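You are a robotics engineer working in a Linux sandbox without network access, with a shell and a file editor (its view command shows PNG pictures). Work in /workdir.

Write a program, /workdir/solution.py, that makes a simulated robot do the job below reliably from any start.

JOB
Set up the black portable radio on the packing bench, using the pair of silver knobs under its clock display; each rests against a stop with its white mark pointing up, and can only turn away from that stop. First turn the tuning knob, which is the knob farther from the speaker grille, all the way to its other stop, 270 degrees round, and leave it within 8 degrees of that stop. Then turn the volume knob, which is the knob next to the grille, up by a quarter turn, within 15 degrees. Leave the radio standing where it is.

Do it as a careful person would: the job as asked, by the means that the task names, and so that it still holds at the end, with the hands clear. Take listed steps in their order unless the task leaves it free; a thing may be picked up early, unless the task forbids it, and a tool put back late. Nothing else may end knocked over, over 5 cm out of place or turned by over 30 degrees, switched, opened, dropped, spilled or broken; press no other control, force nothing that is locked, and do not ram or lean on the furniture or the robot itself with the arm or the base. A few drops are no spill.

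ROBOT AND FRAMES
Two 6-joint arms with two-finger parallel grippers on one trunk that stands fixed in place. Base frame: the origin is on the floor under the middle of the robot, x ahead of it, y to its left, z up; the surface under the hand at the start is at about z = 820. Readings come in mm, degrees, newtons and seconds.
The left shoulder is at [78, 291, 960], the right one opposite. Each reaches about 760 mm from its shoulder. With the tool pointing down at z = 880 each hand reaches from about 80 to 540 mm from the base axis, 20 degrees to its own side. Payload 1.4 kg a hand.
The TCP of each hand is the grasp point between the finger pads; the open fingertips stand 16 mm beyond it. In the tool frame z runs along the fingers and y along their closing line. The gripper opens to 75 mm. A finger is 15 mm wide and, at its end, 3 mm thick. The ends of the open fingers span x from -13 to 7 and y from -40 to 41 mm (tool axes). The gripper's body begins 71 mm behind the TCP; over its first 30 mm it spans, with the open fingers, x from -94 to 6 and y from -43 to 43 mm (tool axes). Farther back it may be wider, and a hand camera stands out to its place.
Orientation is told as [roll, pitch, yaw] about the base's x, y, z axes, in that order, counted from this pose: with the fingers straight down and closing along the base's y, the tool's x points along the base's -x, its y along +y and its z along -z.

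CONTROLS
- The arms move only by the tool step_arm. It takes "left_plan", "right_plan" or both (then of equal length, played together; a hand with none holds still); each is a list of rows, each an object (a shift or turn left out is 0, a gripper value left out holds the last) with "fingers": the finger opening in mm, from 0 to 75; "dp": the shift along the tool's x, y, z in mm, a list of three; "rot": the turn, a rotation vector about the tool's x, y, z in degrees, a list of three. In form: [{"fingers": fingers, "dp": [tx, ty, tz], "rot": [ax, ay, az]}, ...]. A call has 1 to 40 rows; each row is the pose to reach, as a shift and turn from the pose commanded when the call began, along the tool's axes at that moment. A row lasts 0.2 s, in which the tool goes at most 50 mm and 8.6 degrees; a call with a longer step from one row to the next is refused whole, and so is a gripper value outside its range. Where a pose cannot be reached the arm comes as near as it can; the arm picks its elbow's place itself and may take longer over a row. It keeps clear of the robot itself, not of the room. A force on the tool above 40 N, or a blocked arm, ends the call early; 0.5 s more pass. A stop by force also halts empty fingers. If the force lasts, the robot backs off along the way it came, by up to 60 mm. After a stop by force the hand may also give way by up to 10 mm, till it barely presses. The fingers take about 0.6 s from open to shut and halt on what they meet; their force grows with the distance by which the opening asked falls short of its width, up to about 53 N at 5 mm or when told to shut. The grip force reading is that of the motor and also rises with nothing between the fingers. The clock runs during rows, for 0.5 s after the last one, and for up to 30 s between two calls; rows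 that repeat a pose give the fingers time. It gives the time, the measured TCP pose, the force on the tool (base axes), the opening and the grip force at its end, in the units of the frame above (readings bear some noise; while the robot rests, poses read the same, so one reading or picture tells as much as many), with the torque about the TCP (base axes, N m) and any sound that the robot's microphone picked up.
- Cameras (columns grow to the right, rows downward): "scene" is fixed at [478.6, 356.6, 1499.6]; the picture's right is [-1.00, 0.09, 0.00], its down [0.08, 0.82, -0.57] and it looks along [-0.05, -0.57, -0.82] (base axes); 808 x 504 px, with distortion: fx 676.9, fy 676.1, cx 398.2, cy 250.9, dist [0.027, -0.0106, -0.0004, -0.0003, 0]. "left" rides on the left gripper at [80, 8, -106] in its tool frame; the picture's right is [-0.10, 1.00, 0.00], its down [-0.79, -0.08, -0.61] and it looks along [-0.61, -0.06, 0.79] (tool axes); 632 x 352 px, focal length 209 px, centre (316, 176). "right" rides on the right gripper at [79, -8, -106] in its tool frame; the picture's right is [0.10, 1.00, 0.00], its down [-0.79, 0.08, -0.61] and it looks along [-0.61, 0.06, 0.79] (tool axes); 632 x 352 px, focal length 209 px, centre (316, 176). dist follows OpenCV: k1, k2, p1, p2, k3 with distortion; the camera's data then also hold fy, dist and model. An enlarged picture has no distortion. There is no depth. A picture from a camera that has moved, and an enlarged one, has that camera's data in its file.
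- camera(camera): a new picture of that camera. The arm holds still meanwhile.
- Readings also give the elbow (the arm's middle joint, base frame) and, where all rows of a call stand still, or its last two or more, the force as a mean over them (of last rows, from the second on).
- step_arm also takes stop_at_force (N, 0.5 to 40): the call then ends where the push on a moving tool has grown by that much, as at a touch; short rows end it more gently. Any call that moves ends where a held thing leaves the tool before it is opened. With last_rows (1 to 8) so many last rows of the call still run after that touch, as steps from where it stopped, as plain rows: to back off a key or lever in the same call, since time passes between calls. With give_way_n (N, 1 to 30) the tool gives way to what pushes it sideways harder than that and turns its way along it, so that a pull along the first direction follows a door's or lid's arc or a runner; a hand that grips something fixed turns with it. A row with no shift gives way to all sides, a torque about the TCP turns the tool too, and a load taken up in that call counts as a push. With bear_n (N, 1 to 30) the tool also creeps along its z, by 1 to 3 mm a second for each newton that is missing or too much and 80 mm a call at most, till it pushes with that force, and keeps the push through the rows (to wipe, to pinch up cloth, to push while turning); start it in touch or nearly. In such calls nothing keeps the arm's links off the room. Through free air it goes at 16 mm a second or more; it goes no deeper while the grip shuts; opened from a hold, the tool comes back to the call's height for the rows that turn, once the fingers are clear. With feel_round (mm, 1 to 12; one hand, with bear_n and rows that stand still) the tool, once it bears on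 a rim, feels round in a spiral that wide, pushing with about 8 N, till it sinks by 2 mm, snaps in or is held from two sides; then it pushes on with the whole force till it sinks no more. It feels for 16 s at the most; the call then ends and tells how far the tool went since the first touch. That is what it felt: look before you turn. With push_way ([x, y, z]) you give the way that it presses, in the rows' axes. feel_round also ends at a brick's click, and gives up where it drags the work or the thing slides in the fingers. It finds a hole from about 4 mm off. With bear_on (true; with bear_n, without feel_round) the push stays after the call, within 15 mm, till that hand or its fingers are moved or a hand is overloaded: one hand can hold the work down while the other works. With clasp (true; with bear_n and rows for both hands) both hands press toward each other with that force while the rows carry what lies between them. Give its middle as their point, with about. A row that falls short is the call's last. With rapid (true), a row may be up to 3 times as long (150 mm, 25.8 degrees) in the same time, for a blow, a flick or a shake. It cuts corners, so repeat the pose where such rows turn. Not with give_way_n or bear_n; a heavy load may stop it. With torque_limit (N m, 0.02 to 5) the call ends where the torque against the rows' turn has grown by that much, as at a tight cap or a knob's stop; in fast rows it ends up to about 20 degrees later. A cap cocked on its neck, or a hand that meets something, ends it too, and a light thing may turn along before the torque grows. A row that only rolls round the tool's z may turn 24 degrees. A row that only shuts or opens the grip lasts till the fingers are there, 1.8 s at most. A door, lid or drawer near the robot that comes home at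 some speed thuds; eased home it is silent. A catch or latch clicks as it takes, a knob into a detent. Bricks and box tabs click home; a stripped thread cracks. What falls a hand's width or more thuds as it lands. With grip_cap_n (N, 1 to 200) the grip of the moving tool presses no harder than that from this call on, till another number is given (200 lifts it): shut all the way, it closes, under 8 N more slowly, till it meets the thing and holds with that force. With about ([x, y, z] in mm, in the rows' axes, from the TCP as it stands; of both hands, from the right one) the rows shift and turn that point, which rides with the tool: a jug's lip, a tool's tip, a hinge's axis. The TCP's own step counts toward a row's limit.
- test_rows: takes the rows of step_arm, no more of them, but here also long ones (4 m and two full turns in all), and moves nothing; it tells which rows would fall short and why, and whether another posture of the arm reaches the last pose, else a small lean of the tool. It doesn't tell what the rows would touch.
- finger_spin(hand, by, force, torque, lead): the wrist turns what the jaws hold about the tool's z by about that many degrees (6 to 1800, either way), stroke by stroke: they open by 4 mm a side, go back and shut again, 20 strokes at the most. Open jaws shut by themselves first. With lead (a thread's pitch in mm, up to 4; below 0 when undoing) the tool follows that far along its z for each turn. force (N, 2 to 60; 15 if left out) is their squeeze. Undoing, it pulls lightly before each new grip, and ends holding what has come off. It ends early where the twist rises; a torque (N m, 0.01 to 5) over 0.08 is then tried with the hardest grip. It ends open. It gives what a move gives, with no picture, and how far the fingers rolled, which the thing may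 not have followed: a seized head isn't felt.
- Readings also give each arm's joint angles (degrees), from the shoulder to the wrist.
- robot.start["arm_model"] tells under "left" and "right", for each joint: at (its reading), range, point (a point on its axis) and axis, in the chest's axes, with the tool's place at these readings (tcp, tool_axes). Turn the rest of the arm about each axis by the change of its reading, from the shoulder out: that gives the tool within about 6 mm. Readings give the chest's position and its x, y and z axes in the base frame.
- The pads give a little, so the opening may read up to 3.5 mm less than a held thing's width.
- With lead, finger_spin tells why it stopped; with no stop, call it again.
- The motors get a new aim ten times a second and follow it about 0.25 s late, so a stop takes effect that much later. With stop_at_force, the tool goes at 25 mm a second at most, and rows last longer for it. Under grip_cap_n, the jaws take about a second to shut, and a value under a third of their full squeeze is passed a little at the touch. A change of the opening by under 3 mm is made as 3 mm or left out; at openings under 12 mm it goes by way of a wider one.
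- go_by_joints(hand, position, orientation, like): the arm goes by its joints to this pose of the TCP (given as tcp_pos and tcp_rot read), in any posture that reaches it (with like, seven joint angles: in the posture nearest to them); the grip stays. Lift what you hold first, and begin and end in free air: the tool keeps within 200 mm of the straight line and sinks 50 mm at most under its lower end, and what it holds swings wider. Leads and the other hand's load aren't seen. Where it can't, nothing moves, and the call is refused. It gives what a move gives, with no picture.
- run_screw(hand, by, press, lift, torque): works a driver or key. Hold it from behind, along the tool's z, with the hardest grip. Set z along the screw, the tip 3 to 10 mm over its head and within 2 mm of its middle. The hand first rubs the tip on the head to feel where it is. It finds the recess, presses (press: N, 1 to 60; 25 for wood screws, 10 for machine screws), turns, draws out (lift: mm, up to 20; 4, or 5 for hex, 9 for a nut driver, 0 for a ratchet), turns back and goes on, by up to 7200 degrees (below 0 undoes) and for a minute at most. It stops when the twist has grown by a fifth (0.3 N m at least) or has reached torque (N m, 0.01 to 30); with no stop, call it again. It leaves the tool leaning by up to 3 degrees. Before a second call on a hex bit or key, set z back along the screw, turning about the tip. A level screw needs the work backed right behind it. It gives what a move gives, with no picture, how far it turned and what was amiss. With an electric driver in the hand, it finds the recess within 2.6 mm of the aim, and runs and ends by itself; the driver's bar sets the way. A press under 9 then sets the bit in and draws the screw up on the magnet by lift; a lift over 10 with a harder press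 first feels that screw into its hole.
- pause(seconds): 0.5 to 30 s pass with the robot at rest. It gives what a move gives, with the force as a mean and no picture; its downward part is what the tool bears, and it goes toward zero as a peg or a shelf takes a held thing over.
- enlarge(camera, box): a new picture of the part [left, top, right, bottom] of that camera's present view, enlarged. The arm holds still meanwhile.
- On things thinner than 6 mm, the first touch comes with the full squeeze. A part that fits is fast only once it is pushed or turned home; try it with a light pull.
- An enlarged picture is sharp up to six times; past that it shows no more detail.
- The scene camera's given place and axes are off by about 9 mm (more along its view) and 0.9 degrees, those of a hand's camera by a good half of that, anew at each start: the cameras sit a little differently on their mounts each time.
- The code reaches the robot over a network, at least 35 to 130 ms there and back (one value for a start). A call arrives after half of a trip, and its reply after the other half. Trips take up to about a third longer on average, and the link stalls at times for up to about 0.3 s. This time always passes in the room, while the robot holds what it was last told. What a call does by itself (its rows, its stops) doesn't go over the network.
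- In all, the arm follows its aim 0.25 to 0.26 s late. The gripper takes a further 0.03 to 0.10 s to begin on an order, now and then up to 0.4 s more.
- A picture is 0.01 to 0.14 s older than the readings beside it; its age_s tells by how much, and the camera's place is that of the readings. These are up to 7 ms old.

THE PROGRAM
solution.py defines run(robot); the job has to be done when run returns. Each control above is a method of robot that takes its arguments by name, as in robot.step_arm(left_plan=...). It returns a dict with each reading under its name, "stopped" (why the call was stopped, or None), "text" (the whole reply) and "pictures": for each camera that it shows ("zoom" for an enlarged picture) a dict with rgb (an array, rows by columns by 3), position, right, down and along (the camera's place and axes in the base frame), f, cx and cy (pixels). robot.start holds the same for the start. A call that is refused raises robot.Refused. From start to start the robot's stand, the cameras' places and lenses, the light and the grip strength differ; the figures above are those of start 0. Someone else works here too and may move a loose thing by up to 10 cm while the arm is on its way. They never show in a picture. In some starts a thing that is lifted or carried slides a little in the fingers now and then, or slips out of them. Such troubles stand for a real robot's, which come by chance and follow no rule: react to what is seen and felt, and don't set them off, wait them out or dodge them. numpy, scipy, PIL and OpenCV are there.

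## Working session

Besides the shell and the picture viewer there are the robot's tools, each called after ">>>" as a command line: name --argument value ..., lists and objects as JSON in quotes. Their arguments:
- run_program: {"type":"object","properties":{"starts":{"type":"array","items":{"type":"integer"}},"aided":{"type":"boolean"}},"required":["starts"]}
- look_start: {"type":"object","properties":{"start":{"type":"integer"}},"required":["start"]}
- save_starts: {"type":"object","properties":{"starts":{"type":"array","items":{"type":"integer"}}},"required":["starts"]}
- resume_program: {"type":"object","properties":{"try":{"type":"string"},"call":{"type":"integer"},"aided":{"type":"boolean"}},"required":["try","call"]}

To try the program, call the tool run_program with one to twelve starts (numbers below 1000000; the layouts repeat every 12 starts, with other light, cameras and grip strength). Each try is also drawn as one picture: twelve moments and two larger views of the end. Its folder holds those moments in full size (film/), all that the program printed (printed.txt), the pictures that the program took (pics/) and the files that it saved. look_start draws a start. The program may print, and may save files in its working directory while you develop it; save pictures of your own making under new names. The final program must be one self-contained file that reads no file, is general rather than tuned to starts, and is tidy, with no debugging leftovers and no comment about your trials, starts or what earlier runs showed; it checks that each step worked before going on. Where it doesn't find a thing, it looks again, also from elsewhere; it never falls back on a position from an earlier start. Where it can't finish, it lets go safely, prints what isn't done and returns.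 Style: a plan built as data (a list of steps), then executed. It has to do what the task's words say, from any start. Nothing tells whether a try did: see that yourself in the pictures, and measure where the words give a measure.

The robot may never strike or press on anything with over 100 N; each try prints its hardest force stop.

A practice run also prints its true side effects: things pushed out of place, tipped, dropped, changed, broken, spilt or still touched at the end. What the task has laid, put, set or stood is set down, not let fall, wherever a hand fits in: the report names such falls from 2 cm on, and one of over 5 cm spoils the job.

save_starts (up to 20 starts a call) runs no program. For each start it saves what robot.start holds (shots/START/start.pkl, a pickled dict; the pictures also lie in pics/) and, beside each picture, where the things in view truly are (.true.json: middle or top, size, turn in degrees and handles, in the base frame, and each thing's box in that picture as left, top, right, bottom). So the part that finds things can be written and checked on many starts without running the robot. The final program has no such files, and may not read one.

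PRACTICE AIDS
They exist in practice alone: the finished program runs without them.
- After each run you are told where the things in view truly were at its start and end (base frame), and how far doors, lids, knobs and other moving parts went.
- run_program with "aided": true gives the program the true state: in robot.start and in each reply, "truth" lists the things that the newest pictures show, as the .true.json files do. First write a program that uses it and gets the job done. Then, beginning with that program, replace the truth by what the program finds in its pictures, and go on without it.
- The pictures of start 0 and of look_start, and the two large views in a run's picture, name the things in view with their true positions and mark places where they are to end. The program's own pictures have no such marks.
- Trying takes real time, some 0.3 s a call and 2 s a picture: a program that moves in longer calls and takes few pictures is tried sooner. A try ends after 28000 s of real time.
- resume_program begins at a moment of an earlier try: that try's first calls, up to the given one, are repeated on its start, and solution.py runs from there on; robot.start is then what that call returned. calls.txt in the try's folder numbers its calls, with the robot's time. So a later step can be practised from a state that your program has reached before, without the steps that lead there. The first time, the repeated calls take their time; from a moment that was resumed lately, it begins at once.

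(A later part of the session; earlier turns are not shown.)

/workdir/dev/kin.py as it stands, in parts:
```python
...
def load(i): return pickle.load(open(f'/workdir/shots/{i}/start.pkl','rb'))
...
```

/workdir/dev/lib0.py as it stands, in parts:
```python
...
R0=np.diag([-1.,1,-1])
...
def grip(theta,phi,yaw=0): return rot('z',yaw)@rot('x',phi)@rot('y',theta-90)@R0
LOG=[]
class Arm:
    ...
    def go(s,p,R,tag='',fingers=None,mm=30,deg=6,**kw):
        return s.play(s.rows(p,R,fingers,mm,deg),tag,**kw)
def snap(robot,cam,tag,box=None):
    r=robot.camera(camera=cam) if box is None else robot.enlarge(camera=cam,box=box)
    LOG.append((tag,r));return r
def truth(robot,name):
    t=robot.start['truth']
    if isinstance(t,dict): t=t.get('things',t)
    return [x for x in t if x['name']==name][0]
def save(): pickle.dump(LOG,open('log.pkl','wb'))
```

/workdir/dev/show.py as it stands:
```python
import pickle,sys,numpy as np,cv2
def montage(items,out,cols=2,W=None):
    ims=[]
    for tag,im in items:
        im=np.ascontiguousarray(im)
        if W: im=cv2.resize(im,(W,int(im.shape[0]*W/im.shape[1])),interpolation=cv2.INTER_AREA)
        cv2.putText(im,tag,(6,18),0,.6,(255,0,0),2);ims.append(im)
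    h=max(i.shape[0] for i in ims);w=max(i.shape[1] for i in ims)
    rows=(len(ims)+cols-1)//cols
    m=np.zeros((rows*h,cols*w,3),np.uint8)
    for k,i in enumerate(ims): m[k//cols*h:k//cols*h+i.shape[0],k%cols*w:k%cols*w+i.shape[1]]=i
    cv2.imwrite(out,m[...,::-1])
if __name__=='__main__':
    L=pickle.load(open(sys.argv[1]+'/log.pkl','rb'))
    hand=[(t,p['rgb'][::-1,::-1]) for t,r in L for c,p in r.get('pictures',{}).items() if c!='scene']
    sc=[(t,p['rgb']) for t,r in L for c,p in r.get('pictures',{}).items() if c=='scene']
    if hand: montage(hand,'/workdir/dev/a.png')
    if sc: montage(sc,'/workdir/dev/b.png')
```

View /workdir/dev/a.png

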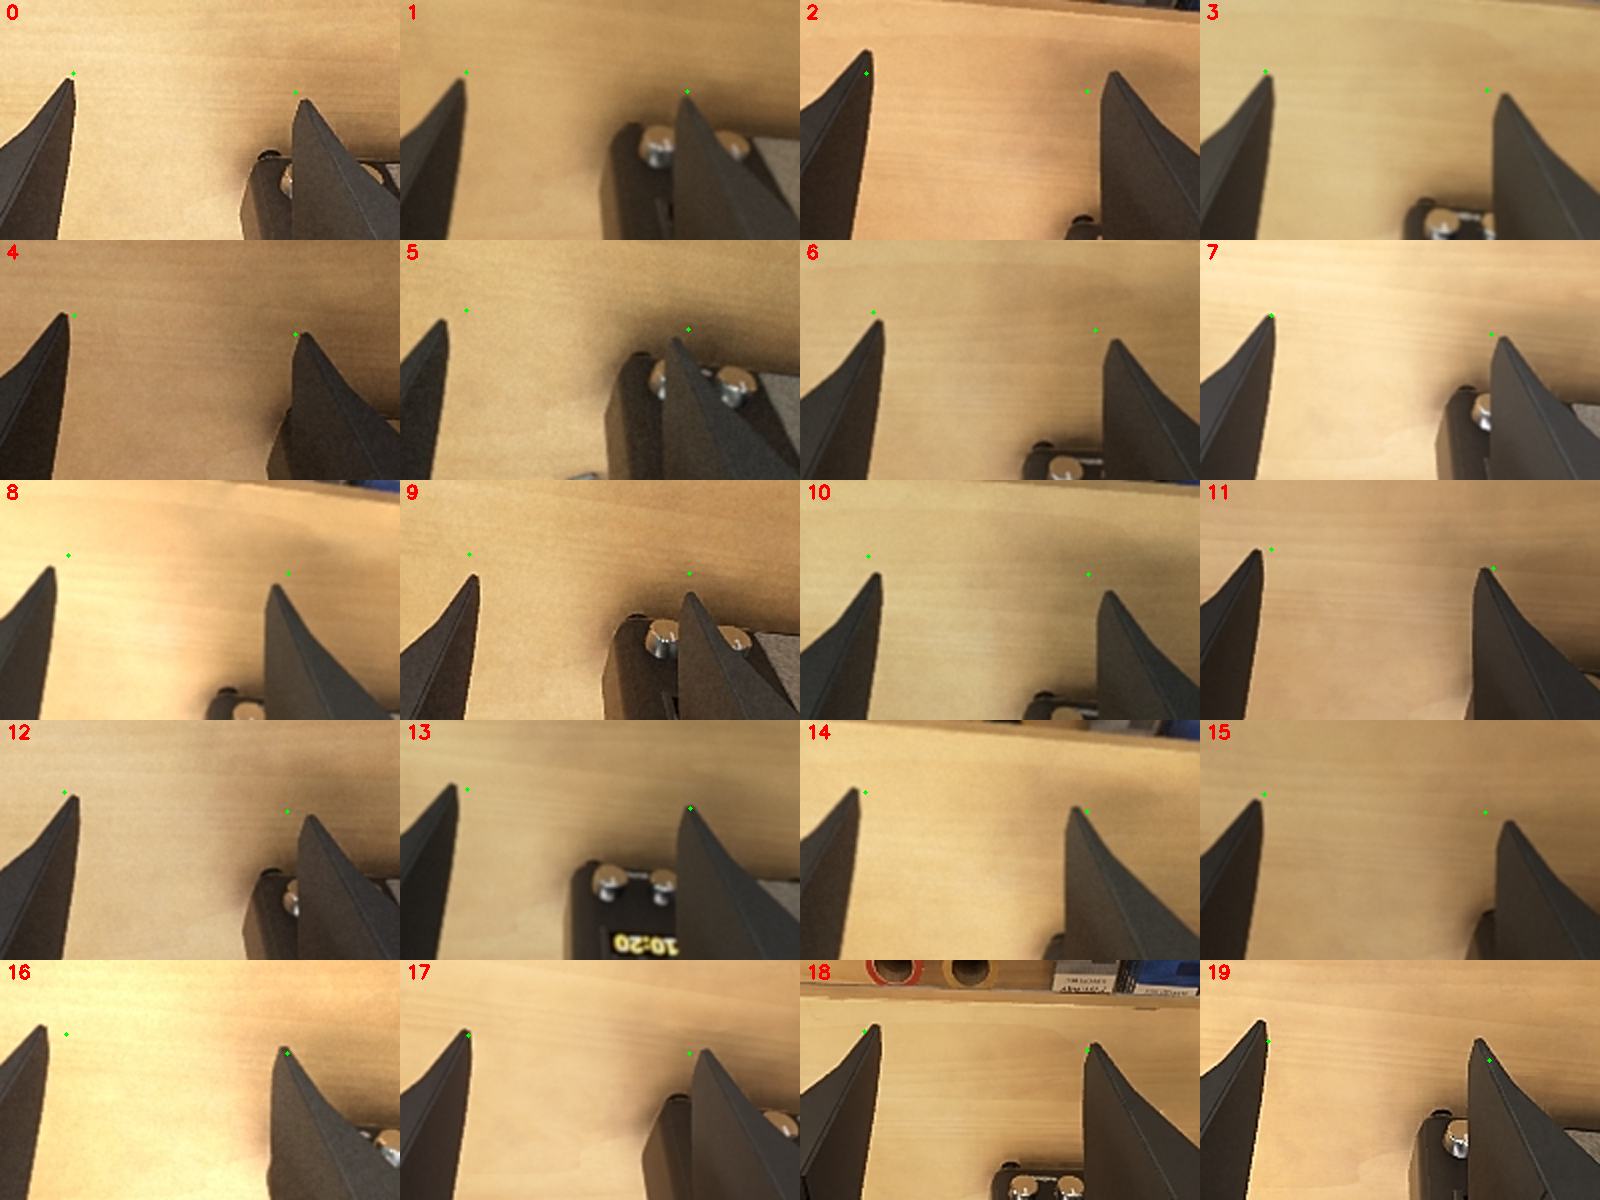

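```bash
cd /workdir; cat > dev/e2.py <<'E'
def run(robot):
    try:
        L=Arm(robot,'left');A=Arm(robot,'right')
        k=np.array(truth(robot,'radio tuning knob')['centre'])
        LOG.append(('start',robot.start))
        L.go([290,330,1010],R0,'park')
        A.go([250,-80,1010],R0,'back')
        A.go([255,-20,990],grip(22,0),'view')
        snap(robot,'right','view')
        A.go([k[0]-130,k[1]+20,930],grip(62,0),'tips')
        snap(robot,'right','tips',[236,116,396,206])
        A.go(k+[-75,23,25],grip(25,0),'near')
        snap(robot,'right','near')
        snap(robot,'right','nearz',[236,80,396,170])
        for ph in (0,-45,45):
            A.go(k+[-42,0,5],grip(30,ph),f'ph{ph}',fingers=50)
            snap(robot,'right',f'ph{ph}')
            snap(robot,'right',f'ph{ph}z',[256,132,376,200])
    finally: save()
E
cat dev/lib0.py dev/e2.py > solution.py
```

```text
(no output)
```

>>> run_program --starts '[0,2,3,4,5,8,10,15]' --aided true

```text
start 0: the program ran to its end; ended at 19 s after 18 calls; force stops 0; side effects: none; picture: runs/003_start0/film.png
truly, at the start (base frame, mm): radio tuning knob middle [451.0, 1.0, 876.0], turned to 0.0 degrees (shut 0.0, open 270.0); radio volume knob middle [451.0, 48.0, 876.0], turned to 0.0 degrees (shut 0.0, open 270.0); radio middle [502.0, 100.0, 916.0], turned -90.0 degrees; tagging gun middle [473.0, -370.0, 835.0], turned -70.0 degrees; tagging gun trigger middle [431.0, -366.0, 835.0], slid to -0.0 (shut 0.0, open 14.0); belt buckle middle [670.0, -20.0, 824.0], turned -55.0 degrees; belt buckle middle [670.0, 100.0, 824.0], turned -69.0 degrees; belt buckle middle [670.0, 40.0, 824.0], turned -62.0 degrees
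truly, at the end (base frame, mm): radio tuning knob middle [451.0, 1.0, 876.0], turned to 0.0 degrees (shut 0.0, open 270.0); radio volume knob middle [451.0, 48.0, 876.0], turned to 0.0 degrees (shut 0.0, open 270.0); radio middle [502.0, 100.0, 916.0], turned -90.0 degrees; belt buckle middle [670.0, -20.0, 824.0], turned -55.0 degrees; belt buckle middle [670.0, 40.0, 824.0], turned -62.0 degrees; belt buckle middle [670.0, 100.0, 824.0], turned -69.0 degrees; belt buckle middle [730.0, -20.0, 824.0], turned -76.0 degrees; belt buckle middle [730.0, 40.0, 824.0], turned -83.0 degrees; belt buckle middle [730.0, 100.0, 824.0], turned -90.0 degrees; tagging gun middle [473.0, -370.0, 835.0], turned -70.0 degrees; tagging gun trigger middle [431.0, -366.0, 835.0], slid to -0.0 (shut 0.0, open 14.0)
truly, parts that move: radio tuning knob turns from 0 (shut) to 270 (open) degrees: 0 at the start, 0 to 0 on the way, 0 at the end; radio volume knob turns from 0 (shut) to 270 (open) degrees: 0 at the start, 0 to 0 on the way, 0 at the end; tagging gun trigger slides from 0 (shut) to 14 (open) mm: -0 at the start, -0 to -0 on the way, -0 at the end
park t 2.0 cmd [ 290.  330. 1010.] err [-0.6 -0.3 -2.2] [ 0.2  0.5 -0.1] F [0.0, -0.6, -1.4] T [0.04, -0.03, 0.01] w 75.0 0.1 q [-6.0, 1.3, 0.0, 97.1, 82.1, 90.2, -6.1] None []
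back t 3.4 cmd [ 250.  -80. 1010.] err [ 2.6  1.7 -2.5] [0.2 0.1 0.1] F [2.3, 1.4, 1.4] T [-0.01, -0.02, 0.03] w 75.0 0.2 q [43.0, 11.7, 0.0, 85.4, 82.9, 89.8, 42.9] None []
view t 6.5 cmd [255. -20. 990.] err [0.3 1.6 3.5] [0.8 0.2 0.1] F [1.2, -0.5, 1.3] T [0.0, 0.03, 0.06] w 75.0 0.0 q [78.3, -2.9, 0.0, 120.6, 34.7, 154.8, 61.0] None []
tips t 8.8 cmd [321.  21. 930.] err [-1.6 -1.7  0. ] [-0.2 -0.4 -0.5] F [-2.5, -3.2, -0.4] T [-0.01, -0.04, -0.05] w 75.0 0.0 q [55.6, 21.6, 0.0, 90.7, 51.0, 113.3, 52.5] None []
near t 11.1 cmd [376.  24. 901.] err [1.  2.2 4. ] [ 1.   0.1 -0.1] F [0.8, 0.9, 2.0] T [0.02, 0.07, 0.1] w 75.0 0.0 q [60.3, 20.2, 0.0, 117.9, -5.0, 141.5, 37.3] None []
ph0 t 12.4 cmd [409.   1. 881.] err [ 0.6 -0.5  5.4] [ 0.4 -0.4 -0.4] F [-1.1, 1.3, 4.0] T [-0.09, 0.02, -0.11] w 50.0 0.1 q [53.0, 21.9, 0.0, 117.6, -5.9, 134.1, 33.9] None []
ph-45 t 14.9 cmd [409.   1. 881.] err [ 0.2 -0.2  0.6] [0.6 0.4 0.2] F [-0.6, -3.6, 0.4] T [0.04, 0.04, 0.05] w 50.0 0.1 q [59.4, 42.2, 0.0, 89.4, 27.0, 157.0, 18.3] None []
ph45 t 19.0 cmd [409.   1. 881.] err [1.1 1.3 3.8] [-0.1 -0.3 -0.2] F [1.0, 0.7, 4.5] T [-0.11, 0.1, 0.02] w 50.0 0.1 q [43.7, 19.5, 0.0, 141.3, -48.9, 110.3, 56.8] None []

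start 2: the program ran to its end; ended at 20 s after 18 calls; force stops 0; side effects: none; picture: runs/003_start2/film.png
truly, at the start (base frame, mm): radio tuning knob middle [501.0, -49.0, 876.0], turned to 0.0 degrees (shut 0.0, open 270.0); radio volume knob middle [501.0, -2.0, 876.0], turned to 0.0 degrees (shut 0.0, open 270.0); radio middle [552.0, 50.0, 916.0], turned -90.0 degrees; tagging gun trigger middle [481.0, -416.0, 835.0], slid to -0.0 (shut 0.0, open 14.0); tagging gun middle [523.0, -420.0, 835.0], turned -70.0 degrees
truly, at the end (base frame, mm): radio tuning knob middle [501.0, -49.0, 876.0], turned to 0.0 degrees (shut 0.0, open 270.0); radio volume knob middle [501.0, -2.0, 876.0], turned to 0.0 degrees (shut 0.0, open 270.0); radio middle [552.0, 50.0, 916.0], turned -90.0 degrees; belt buckle middle [780.0, -70.0, 824.0], turned -76.0 degrees; belt buckle middle [780.0, -10.0, 824.0], turned -83.0 degrees; belt buckle middle [780.0, 50.0, 824.0], turned -90.0 degrees; tagging gun middle [523.0, -420.0, 835.0], turned -70.0 degrees; tagging gun trigger middle [481.0, -416.0, 835.0], slid to -0.0 (shut 0.0, open 14.0); belt pack middle [720.0, 310.0, 831.0], turned -85.0 degrees
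truly, parts that move: radio tuning knob turns from 0 (shut) to 270 (open) degrees: 0 at the start, 0 to 0 on the way, 0 at the end; radio volume knob turns from 0 (shut) to 270 (open) degrees: 0 at the start, 0 to 0 on the way, 0 at the end; tagging gun trigger slides from 0 (shut) to 14 (open) mm: -0 at the start, -0 to -0 on the way, -0 at the end
park t 2.2 cmd [ 290.  330. 1010.] err [ 1.4  0.3 -3.1] [0.1 0.4 0.1] F [0.8, -1.0, -0.7] T [0.03, -0.05, 0.04] w 75.0 0.1 q [-6.2, 1.6, 0.0, 96.9, 81.8, 90.1, -6.1] None []
back t 3.8 cmd [ 250.  -80. 1010.] err [-0.8 -1.1  1.2] [0.7 0.1 0.1] F [-1.9, -1.8, -2.6] T [0.11, 0.01, 0.0] w 75.0 0.1 q [42.9, 10.4, 0.0, 86.1, 83.0, 89.4, 42.8] None []
view t 7.0 cmd [255. -20. 990.] err [0.  0.5 3.9] [ 0.9  0.7 -0.3] F [-0.2, -0.5, 0.7] T [-0.05, 0.06, 0.05] w 75.0 0.1 q [78.2, -2.7, 0.0, 120.0, 36.5, 154.6, 62.3] None []
tips t 9.2 cmd [371. -29. 930.] err [-0.1 -0.5  2.6] [ 0.4 -0.6 -0.4] F [-3.6, -2.5, -1.8] T [0.01, -0.04, -0.04] w 75.0 0.0 q [44.9, 19.0, 0.0, 94.2, 45.6, 109.6, 41.7] None []
near t 11.5 cmd [426. -26. 901.] err [1.9 0.7 3.8] [ 0.5 -0.1 -0.2] F [-3.0, -2.0, 2.4] T [0.04, 0.04, -0.04] w 75.0 0.2 q [49.3, 17.9, 0.0, 123.4, -15.8, 133.4, 26.6] None []
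ph0 t 12.8 cmd [459. -49. 881.] err [-1.2 -0.5  2.1] [ 0.2 -0.5 -0.4] F [-0.4, 0.5, 0.1] T [0.01, -0.03, -0.08] w 49.9 0.0 q [42.4, 21.4, 0.0, 121.1, -15.0, 126.1, 24.6] None []
ph-45 t 15.4 cmd [459. -49. 881.] err [ 0.  -1.5  2.1] [1.  0.1 0. ] F [-1.9, -4.2, 1.2] T [0.1, 0.02, 0.04] w 49.9 0.0 q [50.3, 37.1, 0.0, 100.9, 3.5, 152.6, 0.1] None []
ph45 t 19.5 cmd [459. -49. 881.] err [0.7 0.6 4.7] [-0.1 -0.6 -0.1] F [-0.7, 1.0, 1.7] T [-0.06, 0.05, 0.0] w 49.9 0.1 q [31.0, 21.0, 0.0, 139.3, -49.8, 98.5, 52.0] None []

start 3: the program ran to its end; ended at 19 s after 18 calls; force stops 0; side effects: none; picture: runs/003_start3/film.png
truly, at the start (base frame, mm): radio tuning knob middle [451.0, -49.0, 876.0], turned to 0.0 degrees (shut 0.0, open 270.0); radio volume knob middle [451.0, -2.0, 876.0], turned to 0.0 degrees (shut 0.0, open 270.0); radio middle [502.0, 50.0, 916.0], turned -90.0 degrees; tagging gun middle [472.0, -420.0, 835.0], turned -70.0 degrees; tagging gun trigger middle [430.0, -416.0, 835.0], slid to -0.0 (shut 0.0, open 14.0); belt buckle middle [670.0, 50.0, 824.0], turned -69.0 degrees; belt buckle middle [670.0, -10.0, 824.0], turned -62.0 degrees
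truly, at the end (base frame, mm): radio tuning knob middle [451.0, -49.0, 876.0], turned to 0.0 degrees (shut 0.0, open 270.0); radio volume knob middle [451.0, -2.0, 876.0], turned to 0.0 degrees (shut 0.0, open 270.0); radio middle [502.0, 50.0, 916.0], turned -90.0 degrees; belt buckle middle [670.0, -70.0, 824.0], turned -55.0 degrees; belt buckle middle [670.0, -10.0, 824.0], turned -62.0 degrees; belt buckle middle [670.0, 50.0, 824.0], turned -69.0 degrees; belt buckle middle [730.0, -70.0, 824.0], turned -76.0 degrees; belt buckle middle [730.0, -10.0, 824.0], turned -83.0 degrees; belt buckle middle [730.0, 50.0, 824.0], turned -90.0 degrees; tagging gun middle [472.0, -420.0, 835.0], turned -70.0 degrees; belt pack middle [670.0, 310.0, 831.0], turned -85.0 degrees
truly, parts that move: radio tuning knob turns from 0 (shut) to 270 (open) degrees: 0 at the start, 0 to 0 on the way, 0 at the end; radio volume knob turns from 0 (shut) to 270 (open) degrees: 0 at the start, 0 to 0 on the way, 0 at the end; tagging gun trigger slides from 0 (shut) to 14 (open) mm: -0 at the start, -0 to -0 on the way, -0 at the end
park t 2.6 cmd [ 290.  330. 1010.] err [-1.8 -1.1  0.8] [ 0.3 -0.3  0.1] F [-1.3, -0.5, -0.4] T [0.04, -0.02, 0.02] w 75.0 0.1 q [-5.9, 0.3, 0.0, 97.2, 82.2, 90.2, -5.9] None []
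back t 3.5 cmd [ 250.  -80. 1010.] err [-1.2 -2.4 -0.1] [-0.1 -0.   0.3] F [-3.6, -4.2, -3.9] T [-0.01, -0.02, 0.0] w 75.0 0.1 q [43.1, 10.6, 0.0, 86.1, 83.3, 90.0, 42.8] None []
view t 6.7 cmd [255. -20. 990.] err [ 0.1 -0.5  2.9] [0.7 0.4 0.1] F [-0.3, 0.7, 1.7] T [-0.01, 0.08, 0.01] w 75.0 0.0 q [78.2, -3.1, 0.0, 120.7, 35.4, 154.7, 61.4] None []
tips t 8.9 cmd [321. -29. 930.] err [-0.7  1.3  1.4] [ 0.4 -0.5 -0. ] F [-0.8, 0.1, 0.1] T [0.02, -0.05, -0.02] w 75.0 0.0 q [51.0, 12.6, 0.0, 102.4, 45.9, 111.6, 47.5] None []
near t 11.2 cmd [376. -26. 901.] err [1.3 1.8 3.7] [ 0.9 -0.1 -0.2] F [1.1, 0.3, 1.4] T [-0.01, 0.07, 0.05] w 75.0 0.1 q [56.0, 12.2, 0.0, 129.9, -12.6, 138.6, 32.8] None []
ph0 t 12.5 cmd [409. -49. 881.] err [ 0.8 -0.5  1.7] [ 0.2 -0.5 -0.3] F [-4.1, -3.2, 0.2] T [0.03, -0.04, -0.04] w 50.0 0.1 q [47.9, 15.3, 0.0, 129.1, -14.2, 130.3, 28.8] None []
ph-45 t 15.0 cmd [409. -49. 881.] err [ 0.5 -1.   1.9] [0.7 0.2 0.1] F [1.0, 2.5, 0.0] T [-0.02, 0.08, -0.02] w 50.0 0.1 q [55.8, 32.9, 0.0, 106.4, 11.8, 155.7, 10.3] None []
ph45 t 19.1 cmd [409. -49. 881.] err [0.6 1.4 2.1] [-0.3 -0.5  0.1] F [1.1, 1.6, 1.5] T [-0.05, -0.03, -0.06] w 50.0 0.0 q [36.3, 15.3, 0.0, 149.3, -53.6, 103.1, 53.6] None []

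start 4: the program ran to its end; ended at 19 s after 18 calls; force stops 0; side effects: none; picture: runs/003_start4/film.png
truly, at the start (base frame, mm): radio tuning knob middle [451.0, 1.0, 876.0], turned to 0.0 degrees (shut 0.0, open 270.0); radio volume knob middle [451.0, 48.0, 876.0], turned to 0.0 degrees (shut 0.0, open 270.0); radio middle [502.0, 100.0, 916.0], turned -90.0 degrees; tagging gun middle [472.0, -370.0, 835.0], turned -70.0 degrees; tagging gun trigger middle [430.0, -366.0, 835.0], slid to -0.0 (shut 0.0, open 14.0); belt buckle middle [670.0, -20.0, 824.0], turned -55.0 degrees; belt buckle middle [670.0, 40.0, 824.0], turned -62.0 degrees
truly, at the end (base frame, mm): radio tuning knob middle [451.0, 1.0, 876.0], turned to 0.0 degrees (shut 0.0, open 270.0); radio volume knob middle [451.0, 48.0, 876.0], turned to 0.0 degrees (shut 0.0, open 270.0); radio middle [502.0, 100.0, 916.0], turned -90.0 degrees; belt buckle middle [670.0, -20.0, 824.0], turned -55.0 degrees; belt buckle middle [670.0, 40.0, 824.0], turned -62.0 degrees; belt buckle middle [670.0, 100.0, 824.0], turned -69.0 degrees; belt buckle middle [730.0, -20.0, 824.0], turned -76.0 degrees; tagging gun middle [472.0, -370.0, 835.0], turned -70.0 degrees; tagging gun trigger middle [430.0, -366.0, 835.0], slid to -0.0 (shut 0.0, open 14.0); belt pack middle [670.0, 360.0, 831.0], turned -85.0 degrees
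truly, parts that move: radio tuning knob turns from 0 (shut) to 270 (open) degrees: 0 at the start, 0 to 0 on the way, 0 at the end; radio volume knob turns from 0 (shut) to 270 (open) degrees: 0 at the start, 0 to 0 on the way, 0 at the end; tagging gun trigger slides from 0 (shut) to 14 (open) mm: -0 at the start, -0 to -0 on the way, -0 at the end
park t 2.4 cmd [ 290.  330. 1010.] err [-4.   1.4  0.5] [0.4 0.3 0.2] F [-2.2, -0.4, -1.7] T [0.02, -0.03, 0.07] w 75.0 0.0 q [-6.4, 0.4, 0.0, 97.3, 82.5, 90.4, -6.2] None []
back t 3.7 cmd [ 250.  -80. 1010.] err [-0.5  0.  -4.1] [-0.2  0.8  0.4] F [-0.6, -1.4, -3.0] T [0.05, -0.05, 0.01] w 75.0 0.1 q [43.1, 11.7, 0.0, 86.0, 83.1, 89.6, 42.8] None []
view t 6.9 cmd [255. -20. 990.] err [ 0.2 -0.4  2.2] [ 0.4  0.5 -0.1] F [-1.1, -1.2, -0.4] T [0.05, 0.07, -0.01] w 75.0 0.3 q [78.2, -2.7, 0.0, 120.4, 36.0, 154.7, 61.7] None []
tips t 9.2 cmd [321.  21. 930.] err [-2.1 -1.1  1.9] [ 0.3 -0.2  0. ] F [-2.8, -3.4, -1.9] T [0.02, -0.02, -0.06] w 75.0 0.1 q [55.5, 21.2, 0.0, 90.8, 50.9, 112.8, 52.1] None []
near t 11.4 cmd [376.  24. 901.] err [0.6 0.9 4.7] [ 1.  -0.  -0.1] F [0.7, -0.5, 2.6] T [0.0, 0.04, 0.01] w 75.0 0.1 q [60.3, 19.9, 0.0, 118.2, -5.1, 141.8, 37.3] None []
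ph0 t 12.7 cmd [409.   1. 881.] err [-1.  -1.   4.2] [ 0.4 -0.6 -0.2] F [-1.7, -1.4, 0.7] T [-0.01, -0.01, -0.03] w 50.0 0.1 q [53.1, 21.7, 0.0, 118.5, -7.0, 134.2, 33.7] None []
ph-45 t 15.2 cmd [409.   1. 881.] err [-0.4 -1.8  1.2] [ 0.8  0.1 -0.2] F [-1.8, -4.6, 0.6] T [0.06, 0.03, 0.02] w 50.0 0.1 q [59.4, 42.1, 0.0, 89.3, 27.9, 157.4, 19.4] None []
ph45 t 19.3 cmd [409.   1. 881.] err [0.9 1.1 3.3] [-0.1 -0.3  0.2] F [-0.7, 0.8, 1.7] T [-0.07, 0.01, -0.02] w 50.0 0.1 q [43.5, 19.5, 0.0, 141.3, -49.1, 109.8, 56.6] None []

start 5: the program ran to its end; ended at 20 s after 18 calls; force stops 0; side effects: none; picture: runs/003_start5/film.png
truly, at the start (base frame, mm): radio tuning knob middle [401.0, -49.0, 876.0], turned to 0.0 degrees (shut 0.0, open 270.0); radio volume knob middle [401.0, -2.0, 876.0], turned to 0.0 degrees (shut 0.0, open 270.0); radio middle [452.0, 50.0, 916.0], turned -90.0 degrees; tagging gun middle [423.0, -420.0, 835.0], turned -70.0 degrees; tagging gun trigger middle [381.0, -416.0, 835.0], slid to -0.0 (shut 0.0, open 14.0); belt buckle middle [620.0, -70.0, 824.0], turned -55.0 degrees; belt buckle middle [620.0, -10.0, 824.0], turned -62.0 degrees; belt buckle middle [620.0, 50.0, 824.0], turned -69.0 degrees; belt buckle middle [680.0, -70.0, 824.0], turned -76.0 degrees; belt buckle middle [680.0, -10.0, 824.0], turned -83.0 degrees
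truly, at the end (base frame, mm): radio tuning knob middle [401.0, -49.0, 876.0], turned to 0.0 degrees (shut 0.0, open 270.0); radio volume knob middle [401.0, -2.0, 876.0], turned to 0.0 degrees (shut 0.0, open 270.0); radio middle [452.0, 50.0, 916.0], turned -90.0 degrees; belt buckle middle [620.0, -70.0, 824.0], turned -55.0 degrees; belt buckle middle [620.0, -10.0, 824.0], turned -62.0 degrees; belt buckle middle [620.0, 50.0, 824.0], turned -69.0 degrees; belt buckle middle [680.0, -70.0, 824.0], turned -76.0 degrees; belt buckle middle [680.0, -10.0, 824.0], turned -83.0 degrees; belt buckle middle [680.0, 50.0, 824.0], turned -90.0 degrees; tagging gun middle [423.0, -420.0, 835.0], turned -70.0 degrees; tagging gun trigger middle [381.0, -416.0, 835.0], slid to -0.0 (shut 0.0, open 14.0); belt pack middle [620.0, 310.0, 831.0], turned -85.0 degrees; belt pack middle [620.0, 490.0, 831.0], turned -94.0 degrees
truly, parts that move: radio tuning knob turns from 0 (shut) to 270 (open) degrees: 0 at the start, 0 to 0 on the way, 0 at the end; radio volume knob turns from 0 (shut) to 270 (open) degrees: 0 at the start, 0 to 0 on the way, 0 at the end; tagging gun trigger slides from 0 (shut) to 14 (open) mm: -0 at the start, -0 to -0 on the way, -0 at the end
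park t 2.6 cmd [ 290.  330. 1010.] err [-2.4  1.4  0. ] [0.4 0.  0.2] F [-3.2, -0.9, -1.9] T [0.08, -0.03, 0.02] w 75.1 0.1 q [-6.3, 0.5, 0.0, 97.3, 82.2, 90.4, -6.2] None []
back t 4.0 cmd [ 250.  -80. 1010.] err [-0.1 -1.   0. ] [ 0.3 -0.3  0.3] F [-2.3, -2.4, -2.3] T [0.02, -0.03, 0.06] w 75.1 0.1 q [43.2, 10.6, 0.0, 86.1, 82.9, 90.0, 42.8] None []
view t 7.2 cmd [255. -20. 990.] err [0.6 0.3 2.8] [ 0.6  0.2 -0. ] F [0.5, -0.1, 1.6] T [-0.06, 0.05, 0.07] w 75.1 0.1 q [78.3, -2.8, 0.0, 120.6, 35.3, 155.0, 61.5] None []
tips t 9.4 cmd [271. -29. 930.] err [-0.7 -0.9  0.1] [-0.  -0.5 -0.3] F [-2.0, -2.7, -1.0] T [0.03, -0.05, -0.02] w 75.1 0.0 q [57.9, 7.0, 0.0, 109.0, 48.0, 114.0, 54.9] None []
near t 11.7 cmd [326. -26. 901.] err [1.1 1.1 3.1] [ 0.5 -0.   0.1] F [-1.0, -0.4, 1.8] T [-0.04, 0.05, 0.02] w 75.1 0.0 q [63.8, 7.5, 0.0, 133.9, -5.3, 144.2, 40.8] None []
ph0 t 13.0 cmd [359. -49. 881.] err [0.8 0.5 4. ] [ 0.2 -0.5 -0.4] F [-0.7, 0.4, 2.1] T [-0.07, 0.04, -0.05] w 50.0 0.1 q [55.0, 9.4, 0.0, 134.8, -9.4, 135.6, 35.5] None []
ph-45 t 15.6 cmd [359. -49. 881.] err [ 0.7 -1.   0.7] [0.8 0.2 0. ] F [-0.6, -4.6, 0.1] T [0.07, 0.04, 0.03] w 50.0 0.0 q [62.0, 30.5, 0.0, 108.9, 25.2, 158.0, 25.1] None []
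ph45 t 19.7 cmd [359. -49. 881.] err [0.4 0.6 1.7] [-0.4  0.1  0.2] F [-0.7, 0.8, 1.6] T [-0.1, 0.02, -0.01] w 50.0 0.1 q [43.1, 8.5, 0.0, 158.0, -54.3, 109.4, 56.5] None []

start 8: the program ran to its end; ended at 20 s after 18 calls; force stops 0; side effects: none; picture: runs/003_start8/film.png
truly, at the start (base frame, mm): radio tuning knob middle [451.0, 1.0, 876.0], turned to 0.0 degrees (shut 0.0, open 270.0); radio volume knob middle [451.0, 48.0, 876.0], turned to 0.0 degrees (shut 0.0, open 270.0); radio middle [502.0, 100.0, 916.0], turned -90.0 degrees; tagging gun middle [473.0, -370.0, 835.0], turned -70.0 degrees; tagging gun trigger middle [431.0, -366.0, 835.0], slid to -0.0 (shut 0.0, open 14.0); belt buckle middle [670.0, 100.0, 824.0], turned -69.0 degrees; belt buckle middle [670.0, 40.0, 824.0], turned -62.0 degrees; belt buckle middle [670.0, -20.0, 824.0], turned -55.0 degrees
truly, at the end (base frame, mm): radio tuning knob middle [451.0, 1.0, 876.0], turned to 0.0 degrees (shut 0.0, open 270.0); radio volume knob middle [451.0, 48.0, 876.0], turned to 0.0 degrees (shut 0.0, open 270.0); radio middle [502.0, 100.0, 916.0], turned -90.0 degrees; belt buckle middle [670.0, -20.0, 824.0], turned -55.0 degrees; belt buckle middle [670.0, 40.0, 824.0], turned -62.0 degrees; belt buckle middle [670.0, 100.0, 824.0], turned -69.0 degrees; belt buckle middle [730.0, -20.0, 824.0], turned -76.0 degrees; belt buckle middle [730.0, 40.0, 824.0], turned -83.0 degrees; belt buckle middle [730.0, 100.0, 824.0], turned -90.0 degrees; tagging gun middle [473.0, -370.0, 835.0], turned -70.0 degrees; tagging gun trigger middle [431.0, -366.0, 835.0], slid to -0.0 (shut 0.0, open 14.0); belt pack middle [670.0, 360.0, 831.0], turned -85.0 degrees
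truly, parts that move: radio tuning knob turns from 0 (shut) to 270 (open) degrees: 0 at the start, 0 to 0 on the way, 0 at the end; radio volume knob turns from 0 (shut) to 270 (open) degrees: 0 at the start, 0 to 0 on the way, 0 at the end; tagging gun trigger slides from 0 (shut) to 14 (open) mm: -0 at the start, -0 to -0 on the way, -0 at the end
park t 2.2 cmd [ 290.  330. 1010.] err [ 0.1 -1.  -3.9] [-0.1  0.7  0.2] F [-0.5, 0.2, -2.4] T [0.01, 0.0, 0.01] w 74.9 0.1 q [-6.1, 1.6, 0.0, 97.2, 82.0, 89.9, -5.8] None []
back t 3.2 cmd [ 250.  -80. 1010.] err [ 1.3 -2.8 -4.2] [-0.7  0.4  0.2] F [-0.2, -1.2, -2.0] T [-0.01, -0.06, 0.04] w 74.9 0.0 q [42.9, 11.5, 0.0, 86.1, 83.2, 90.3, 42.7] None []
view t 6.4 cmd [255. -20. 990.] err [ 0.8 -0.1  2.1] [ 0.3  0.5 -0.2] F [0.4, 0.5, 1.0] T [-0.03, 0.04, 0.06] w 74.9 0.0 q [78.1, -2.6, 0.0, 120.4, 35.6, 154.7, 61.4] None []
tips t 8.7 cmd [321.  21. 930.] err [-1.6 -0.2  2. ] [ 0.2 -0.5 -0.3] F [-2.2, -2.8, -0.9] T [0.01, -0.05, -0.03] w 74.9 0.1 q [55.7, 21.4, 0.0, 90.5, 51.0, 113.2, 52.5] None []
near t 11.0 cmd [376.  24. 901.] err [1.  0.5 4.7] [ 1.1 -0.  -0.1] F [1.1, -0.2, 1.8] T [0.05, 0.04, -0.01] w 74.9 0.0 q [60.2, 19.8, 0.0, 118.3, -5.2, 141.6, 37.2] None []
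ph0 t 12.5 cmd [409.   1. 881.] err [-0.6 -1.3  2.1] [-0.1 -0.2 -0.3] F [-1.8, -0.7, -0.8] T [-0.06, -0.02, -0.06] w 49.9 0.0 q [53.1, 22.2, 0.0, 118.0, -6.3, 134.2, 33.6] None []
ph-45 t 15.1 cmd [409.   1. 881.] err [ 0.2 -0.7  1.6] [ 0.9  0.  -0.2] F [-0.5, -5.7, 0.4] T [0.09, 0.06, 0.0] w 49.9 0.0 q [59.4, 42.3, 0.0, 89.0, 27.9, 157.4, 19.4] None []
ph45 t 19.3 cmd [409.   1. 881.] err [0.5 0.5 2.9] [-0.3 -0.3  0.3] F [0.6, 2.1, 0.2] T [-0.1, -0.02, -0.06] w 49.9 0.0 q [43.5, 19.5, 0.0, 141.5, -49.1, 109.7, 56.4] None []

start 10: the program ran to its end; ended at 21 s after 18 calls; force stops 0; side effects: none; picture: runs/003_start10/film.png
truly, at the start (base frame, mm): radio tuning knob middle [501.0, -49.0, 876.0], turned to 0.0 degrees (shut 0.0, open 270.0); radio volume knob middle [501.0, -2.0, 876.0], turned to 0.0 degrees (shut 0.0, open 270.0); radio middle [552.0, 50.0, 916.0], turned -90.0 degrees; tagging gun middle [523.0, -420.0, 835.0], turned -70.0 degrees; tagging gun trigger middle [481.0, -416.0, 835.0], slid to -0.0 (shut 0.0, open 14.0); belt buckle middle [720.0, -70.0, 824.0], turned -55.0 degrees
truly, at the end (base frame, mm): radio tuning knob middle [501.0, -49.0, 876.0], turned to 0.0 degrees (shut 0.0, open 270.0); radio volume knob middle [501.0, -2.0, 876.0], turned to 0.0 degrees (shut 0.0, open 270.0); radio middle [552.0, 50.0, 916.0], turned -90.0 degrees; tagging gun middle [523.0, -420.0, 835.0], turned -70.0 degrees; tagging gun trigger middle [481.0, -416.0, 835.0], slid to -0.0 (shut 0.0, open 14.0)
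truly, parts that move: radio tuning knob turns from 0 (shut) to 270 (open) degrees: 0 at the start, 0 to 0 on the way, 0 at the end; radio volume knob turns from 0 (shut) to 270 (open) degrees: 0 at the start, 0 to 0 on the way, 0 at the end; tagging gun trigger slides from 0 (shut) to 14 (open) mm: -0 at the start, -0 to -0 on the way, -0 at the end
park t 2.6 cmd [ 290.  330. 1010.] err [-1.8 -0.   1.3] [ 0.4  0.3 -0. ] F [-1.5, -0.7, -1.1] T [0.05, 0.01, 0.03] w 75.0 0.0 q [-6.0, 0.9, 0.0, 96.6, 82.7, 90.5, -6.0] None []
back t 4.0 cmd [ 250.  -80. 1010.] err [-0.6  2.2 -4.8] [-0.4  0.7  0.2] F [-0.1, 0.3, -1.7] T [0.07, 0.0, 0.04] w 75.0 0.1 q [43.5, 12.0, 0.0, 85.7, 83.2, 89.8, 43.3] None []
view t 7.2 cmd [255. -20. 990.] err [-0.3  1.   2.8] [0.7 0.6 0.1] F [0.0, 1.2, 2.3] T [-0.05, 0.14, 0.03] w 75.0 0.1 q [78.3, -2.7, 0.0, 120.3, 35.7, 154.5, 61.6] None []
tips t 9.5 cmd [371. -29. 930.] err [ 0.3 -0.1  2.9] [ 0.4 -0.7 -0.5] F [-2.0, -2.6, 0.0] T [0.0, -0.01, -0.04] w 75.0 0.0 q [45.0, 19.0, 0.0, 94.0, 45.7, 109.7, 41.8] None []
near t 11.9 cmd [426. -26. 901.] err [1.6 1.  5.6] [ 1.  -0.1 -0.2] F [0.3, -0.4, 2.5] T [0.04, 0.06, 0.02] w 75.0 0.2 q [49.3, 17.5, 0.0, 123.5, -15.6, 133.2, 27.0] None []
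ph0 t 13.3 cmd [459. -49. 881.] err [-1.8 -2.8  2.4] [ 0.4 -0.3 -0.4] F [-2.1, -2.6, -0.6] T [0.06, -0.02, -0.04] w 50.0 0.0 q [42.1, 20.9, 0.0, 121.4, -14.7, 125.7, 24.8] None []
ph-45 t 16.0 cmd [459. -49. 881.] err [ 0.1 -0.4  2. ] [ 0.9 -0.3 -0.1] F [-1.7, -4.1, 1.3] T [0.08, 0.04, 0.01] w 50.0 0.0 q [50.4, 37.4, 0.0, 100.6, 3.5, 153.0, 0.1] None []
ph45 t 20.3 cmd [459. -49. 881.] err [1.3 0.6 4.4] [-0.4 -0.3 -0.1] F [0.9, 0.1, 1.8] T [-0.05, 0.04, -0.03] w 50.0 0.1 q [30.9, 20.9, 0.0, 139.0, -49.1, 98.4, 51.8] None []

start 15: the program ran to its end; ended at 21 s after 18 calls; force stops 0; side effects: none; picture: runs/003_start15/film.png
truly, at the start (base frame, mm): radio tuning knob middle [451.0, -49.0, 876.0], turned to 0.0 degrees (shut 0.0, open 270.0); radio volume knob middle [451.0, -2.0, 876.0], turned to 0.0 degrees (shut 0.0, open 270.0); radio middle [502.0, 50.0, 916.0], turned -90.0 degrees; tagging gun middle [472.0, -420.0, 835.0], turned -70.0 degrees; tagging gun trigger middle [430.0, -416.0, 835.0], slid to -0.0 (shut 0.0, open 14.0); belt buckle middle [670.0, 50.0, 824.0], turned -69.0 degrees; belt pack middle [670.0, 310.0, 831.0], turned -85.0 degrees; belt buckle middle [670.0, -10.0, 824.0], turned -62.0 degrees; belt buckle middle [670.0, -70.0, 824.0], turned -55.0 degrees
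truly, at the end (base frame, mm): radio tuning knob middle [451.0, -49.0, 876.0], turned to 0.0 degrees (shut 0.0, open 270.0); radio volume knob middle [451.0, -2.0, 876.0], turned to 0.0 degrees (shut 0.0, open 270.0); radio middle [502.0, 50.0, 916.0], turned -90.0 degrees; belt buckle middle [670.0, -70.0, 824.0], turned -55.0 degrees; belt buckle middle [670.0, -10.0, 824.0], turned -62.0 degrees; belt buckle middle [670.0, 50.0, 824.0], turned -69.0 degrees; belt buckle middle [730.0, -70.0, 824.0], turned -76.0 degrees; belt buckle middle [730.0, -10.0, 824.0], turned -83.0 degrees; belt buckle middle [730.0, 50.0, 824.0], turned -90.0 degrees; tagging gun middle [472.0, -420.0, 835.0], turned -70.0 degrees; tagging gun trigger middle [430.0, -416.0, 835.0], slid to -0.0 (shut 0.0, open 14.0); belt pack middle [670.0, 310.0, 831.0], turned -85.0 degrees; belt pack middle [670.0, 490.0, 831.0], turned -94.0 degrees
truly, parts that move: radio tuning knob turns from 0 (shut) to 270 (open) degrees: 0 at the start, 0 to 0 on the way, 0 at the end; radio volume knob turns from 0 (shut) to 270 (open) degrees: 0 at the start, 0 to 0 on the way, 0 at the end; tagging gun trigger slides from 0 (shut) to 14 (open) mm: -0 at the start, -0 to -0 on the way, -0 at the end
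park t 2.2 cmd [ 290.  330. 1010.] err [ 0.7  1.2 -3.5] [0.5 0.8 0.1] F [1.7, -0.7, -2.2] T [0.1, -0.03, 0.0] w 74.9 0.1 q [-6.2, 1.8, 0.0, 96.9, 82.1, 90.5, -6.1] None []
back t 3.9 cmd [ 250.  -80. 1010.] err [-2.3 -0.6  0.3] [ 0.3 -0.1  0.2] F [-2.5, -4.0, -3.0] T [0.06, 0.02, 0.02] w 74.9 0.1 q [43.4, 10.4, 0.0, 86.3, 83.1, 89.8, 43.1] None []
view t 7.1 cmd [255. -20. 990.] err [-0.9 -0.6  1.6] [ 0.5  0.3 -0.2] F [-0.4, -2.1, 0.5] T [0.06, 0.04, 0.0] w 74.9 0.0 q [78.4, -2.7, 0.0, 120.6, 36.0, 155.0, 62.1] None []
tips t 9.5 cmd [321. -29. 930.] err [-0.8 -0.3  1.3] [ 0.4 -0.9 -0.1] F [-2.1, -3.7, -2.4] T [0.09, -0.08, -0.04] w 74.9 0.0 q [51.0, 12.1, 0.0, 103.2, 45.3, 111.8, 47.4] None []
near t 11.9 cmd [376. -26. 901.] err [0.8 1.  3.7] [ 0.7 -0.  -0.2] F [-0.2, 0.2, 2.0] T [-0.01, 0.07, 0.03] w 74.9 0.1 q [56.0, 12.1, 0.0, 130.0, -12.4, 138.6, 32.7] None []
ph0 t 13.5 cmd [409. -49. 881.] err [-2.3 -2.5  1.2] [-0.  -0.3 -0.3] F [-3.1, -3.6, 0.5] T [-0.01, 0.0, -0.02] w 50.0 0.0 q [48.1, 14.8, 0.0, 129.6, -13.8, 130.5, 29.1] None []
ph-45 t 16.2 cmd [409. -49. 881.] err [-0.9 -1.6  0. ] [0.8 0.2 0.1] F [-1.0, -3.7, 0.4] T [0.04, 0.04, 0.01] w 50.0 0.1 q [55.9, 32.9, 0.0, 107.0, 11.3, 155.6, 10.4] None []
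ph45 t 20.6 cmd [409. -49. 881.] err [0.3 0.6 3. ] [-0.2 -0.4  0.2] F [-1.0, 1.3, 1.7] T [-0.04, -0.03, -0.04] w 50.0 0.1 q [36.1, 14.9, 0.0, 149.4, -53.4, 103.0, 53.7] None []
```

```bash
cd /workdir; python3 - <<'E'
import pickle,numpy as np,cv2,sys
sys.path.insert(0,'dev')
from show import montage
items=[]
for i in [0,2,3,4,5,8,10,15]:
    L=pickle.load(open(f'runs/003_start{i}/log.pkl','rb'))
    d={t:list(r['pictures'].values())[0] for t,r in L if r.get('pictures')}
    for t in('view','tips','ph0','ph45z'): items.append((f'{i} {t}',d[t]['rgb'][::-1,::-1]))
montage(items,'dev/a.png',4,W=440)
E
```

```text
(no output)
```

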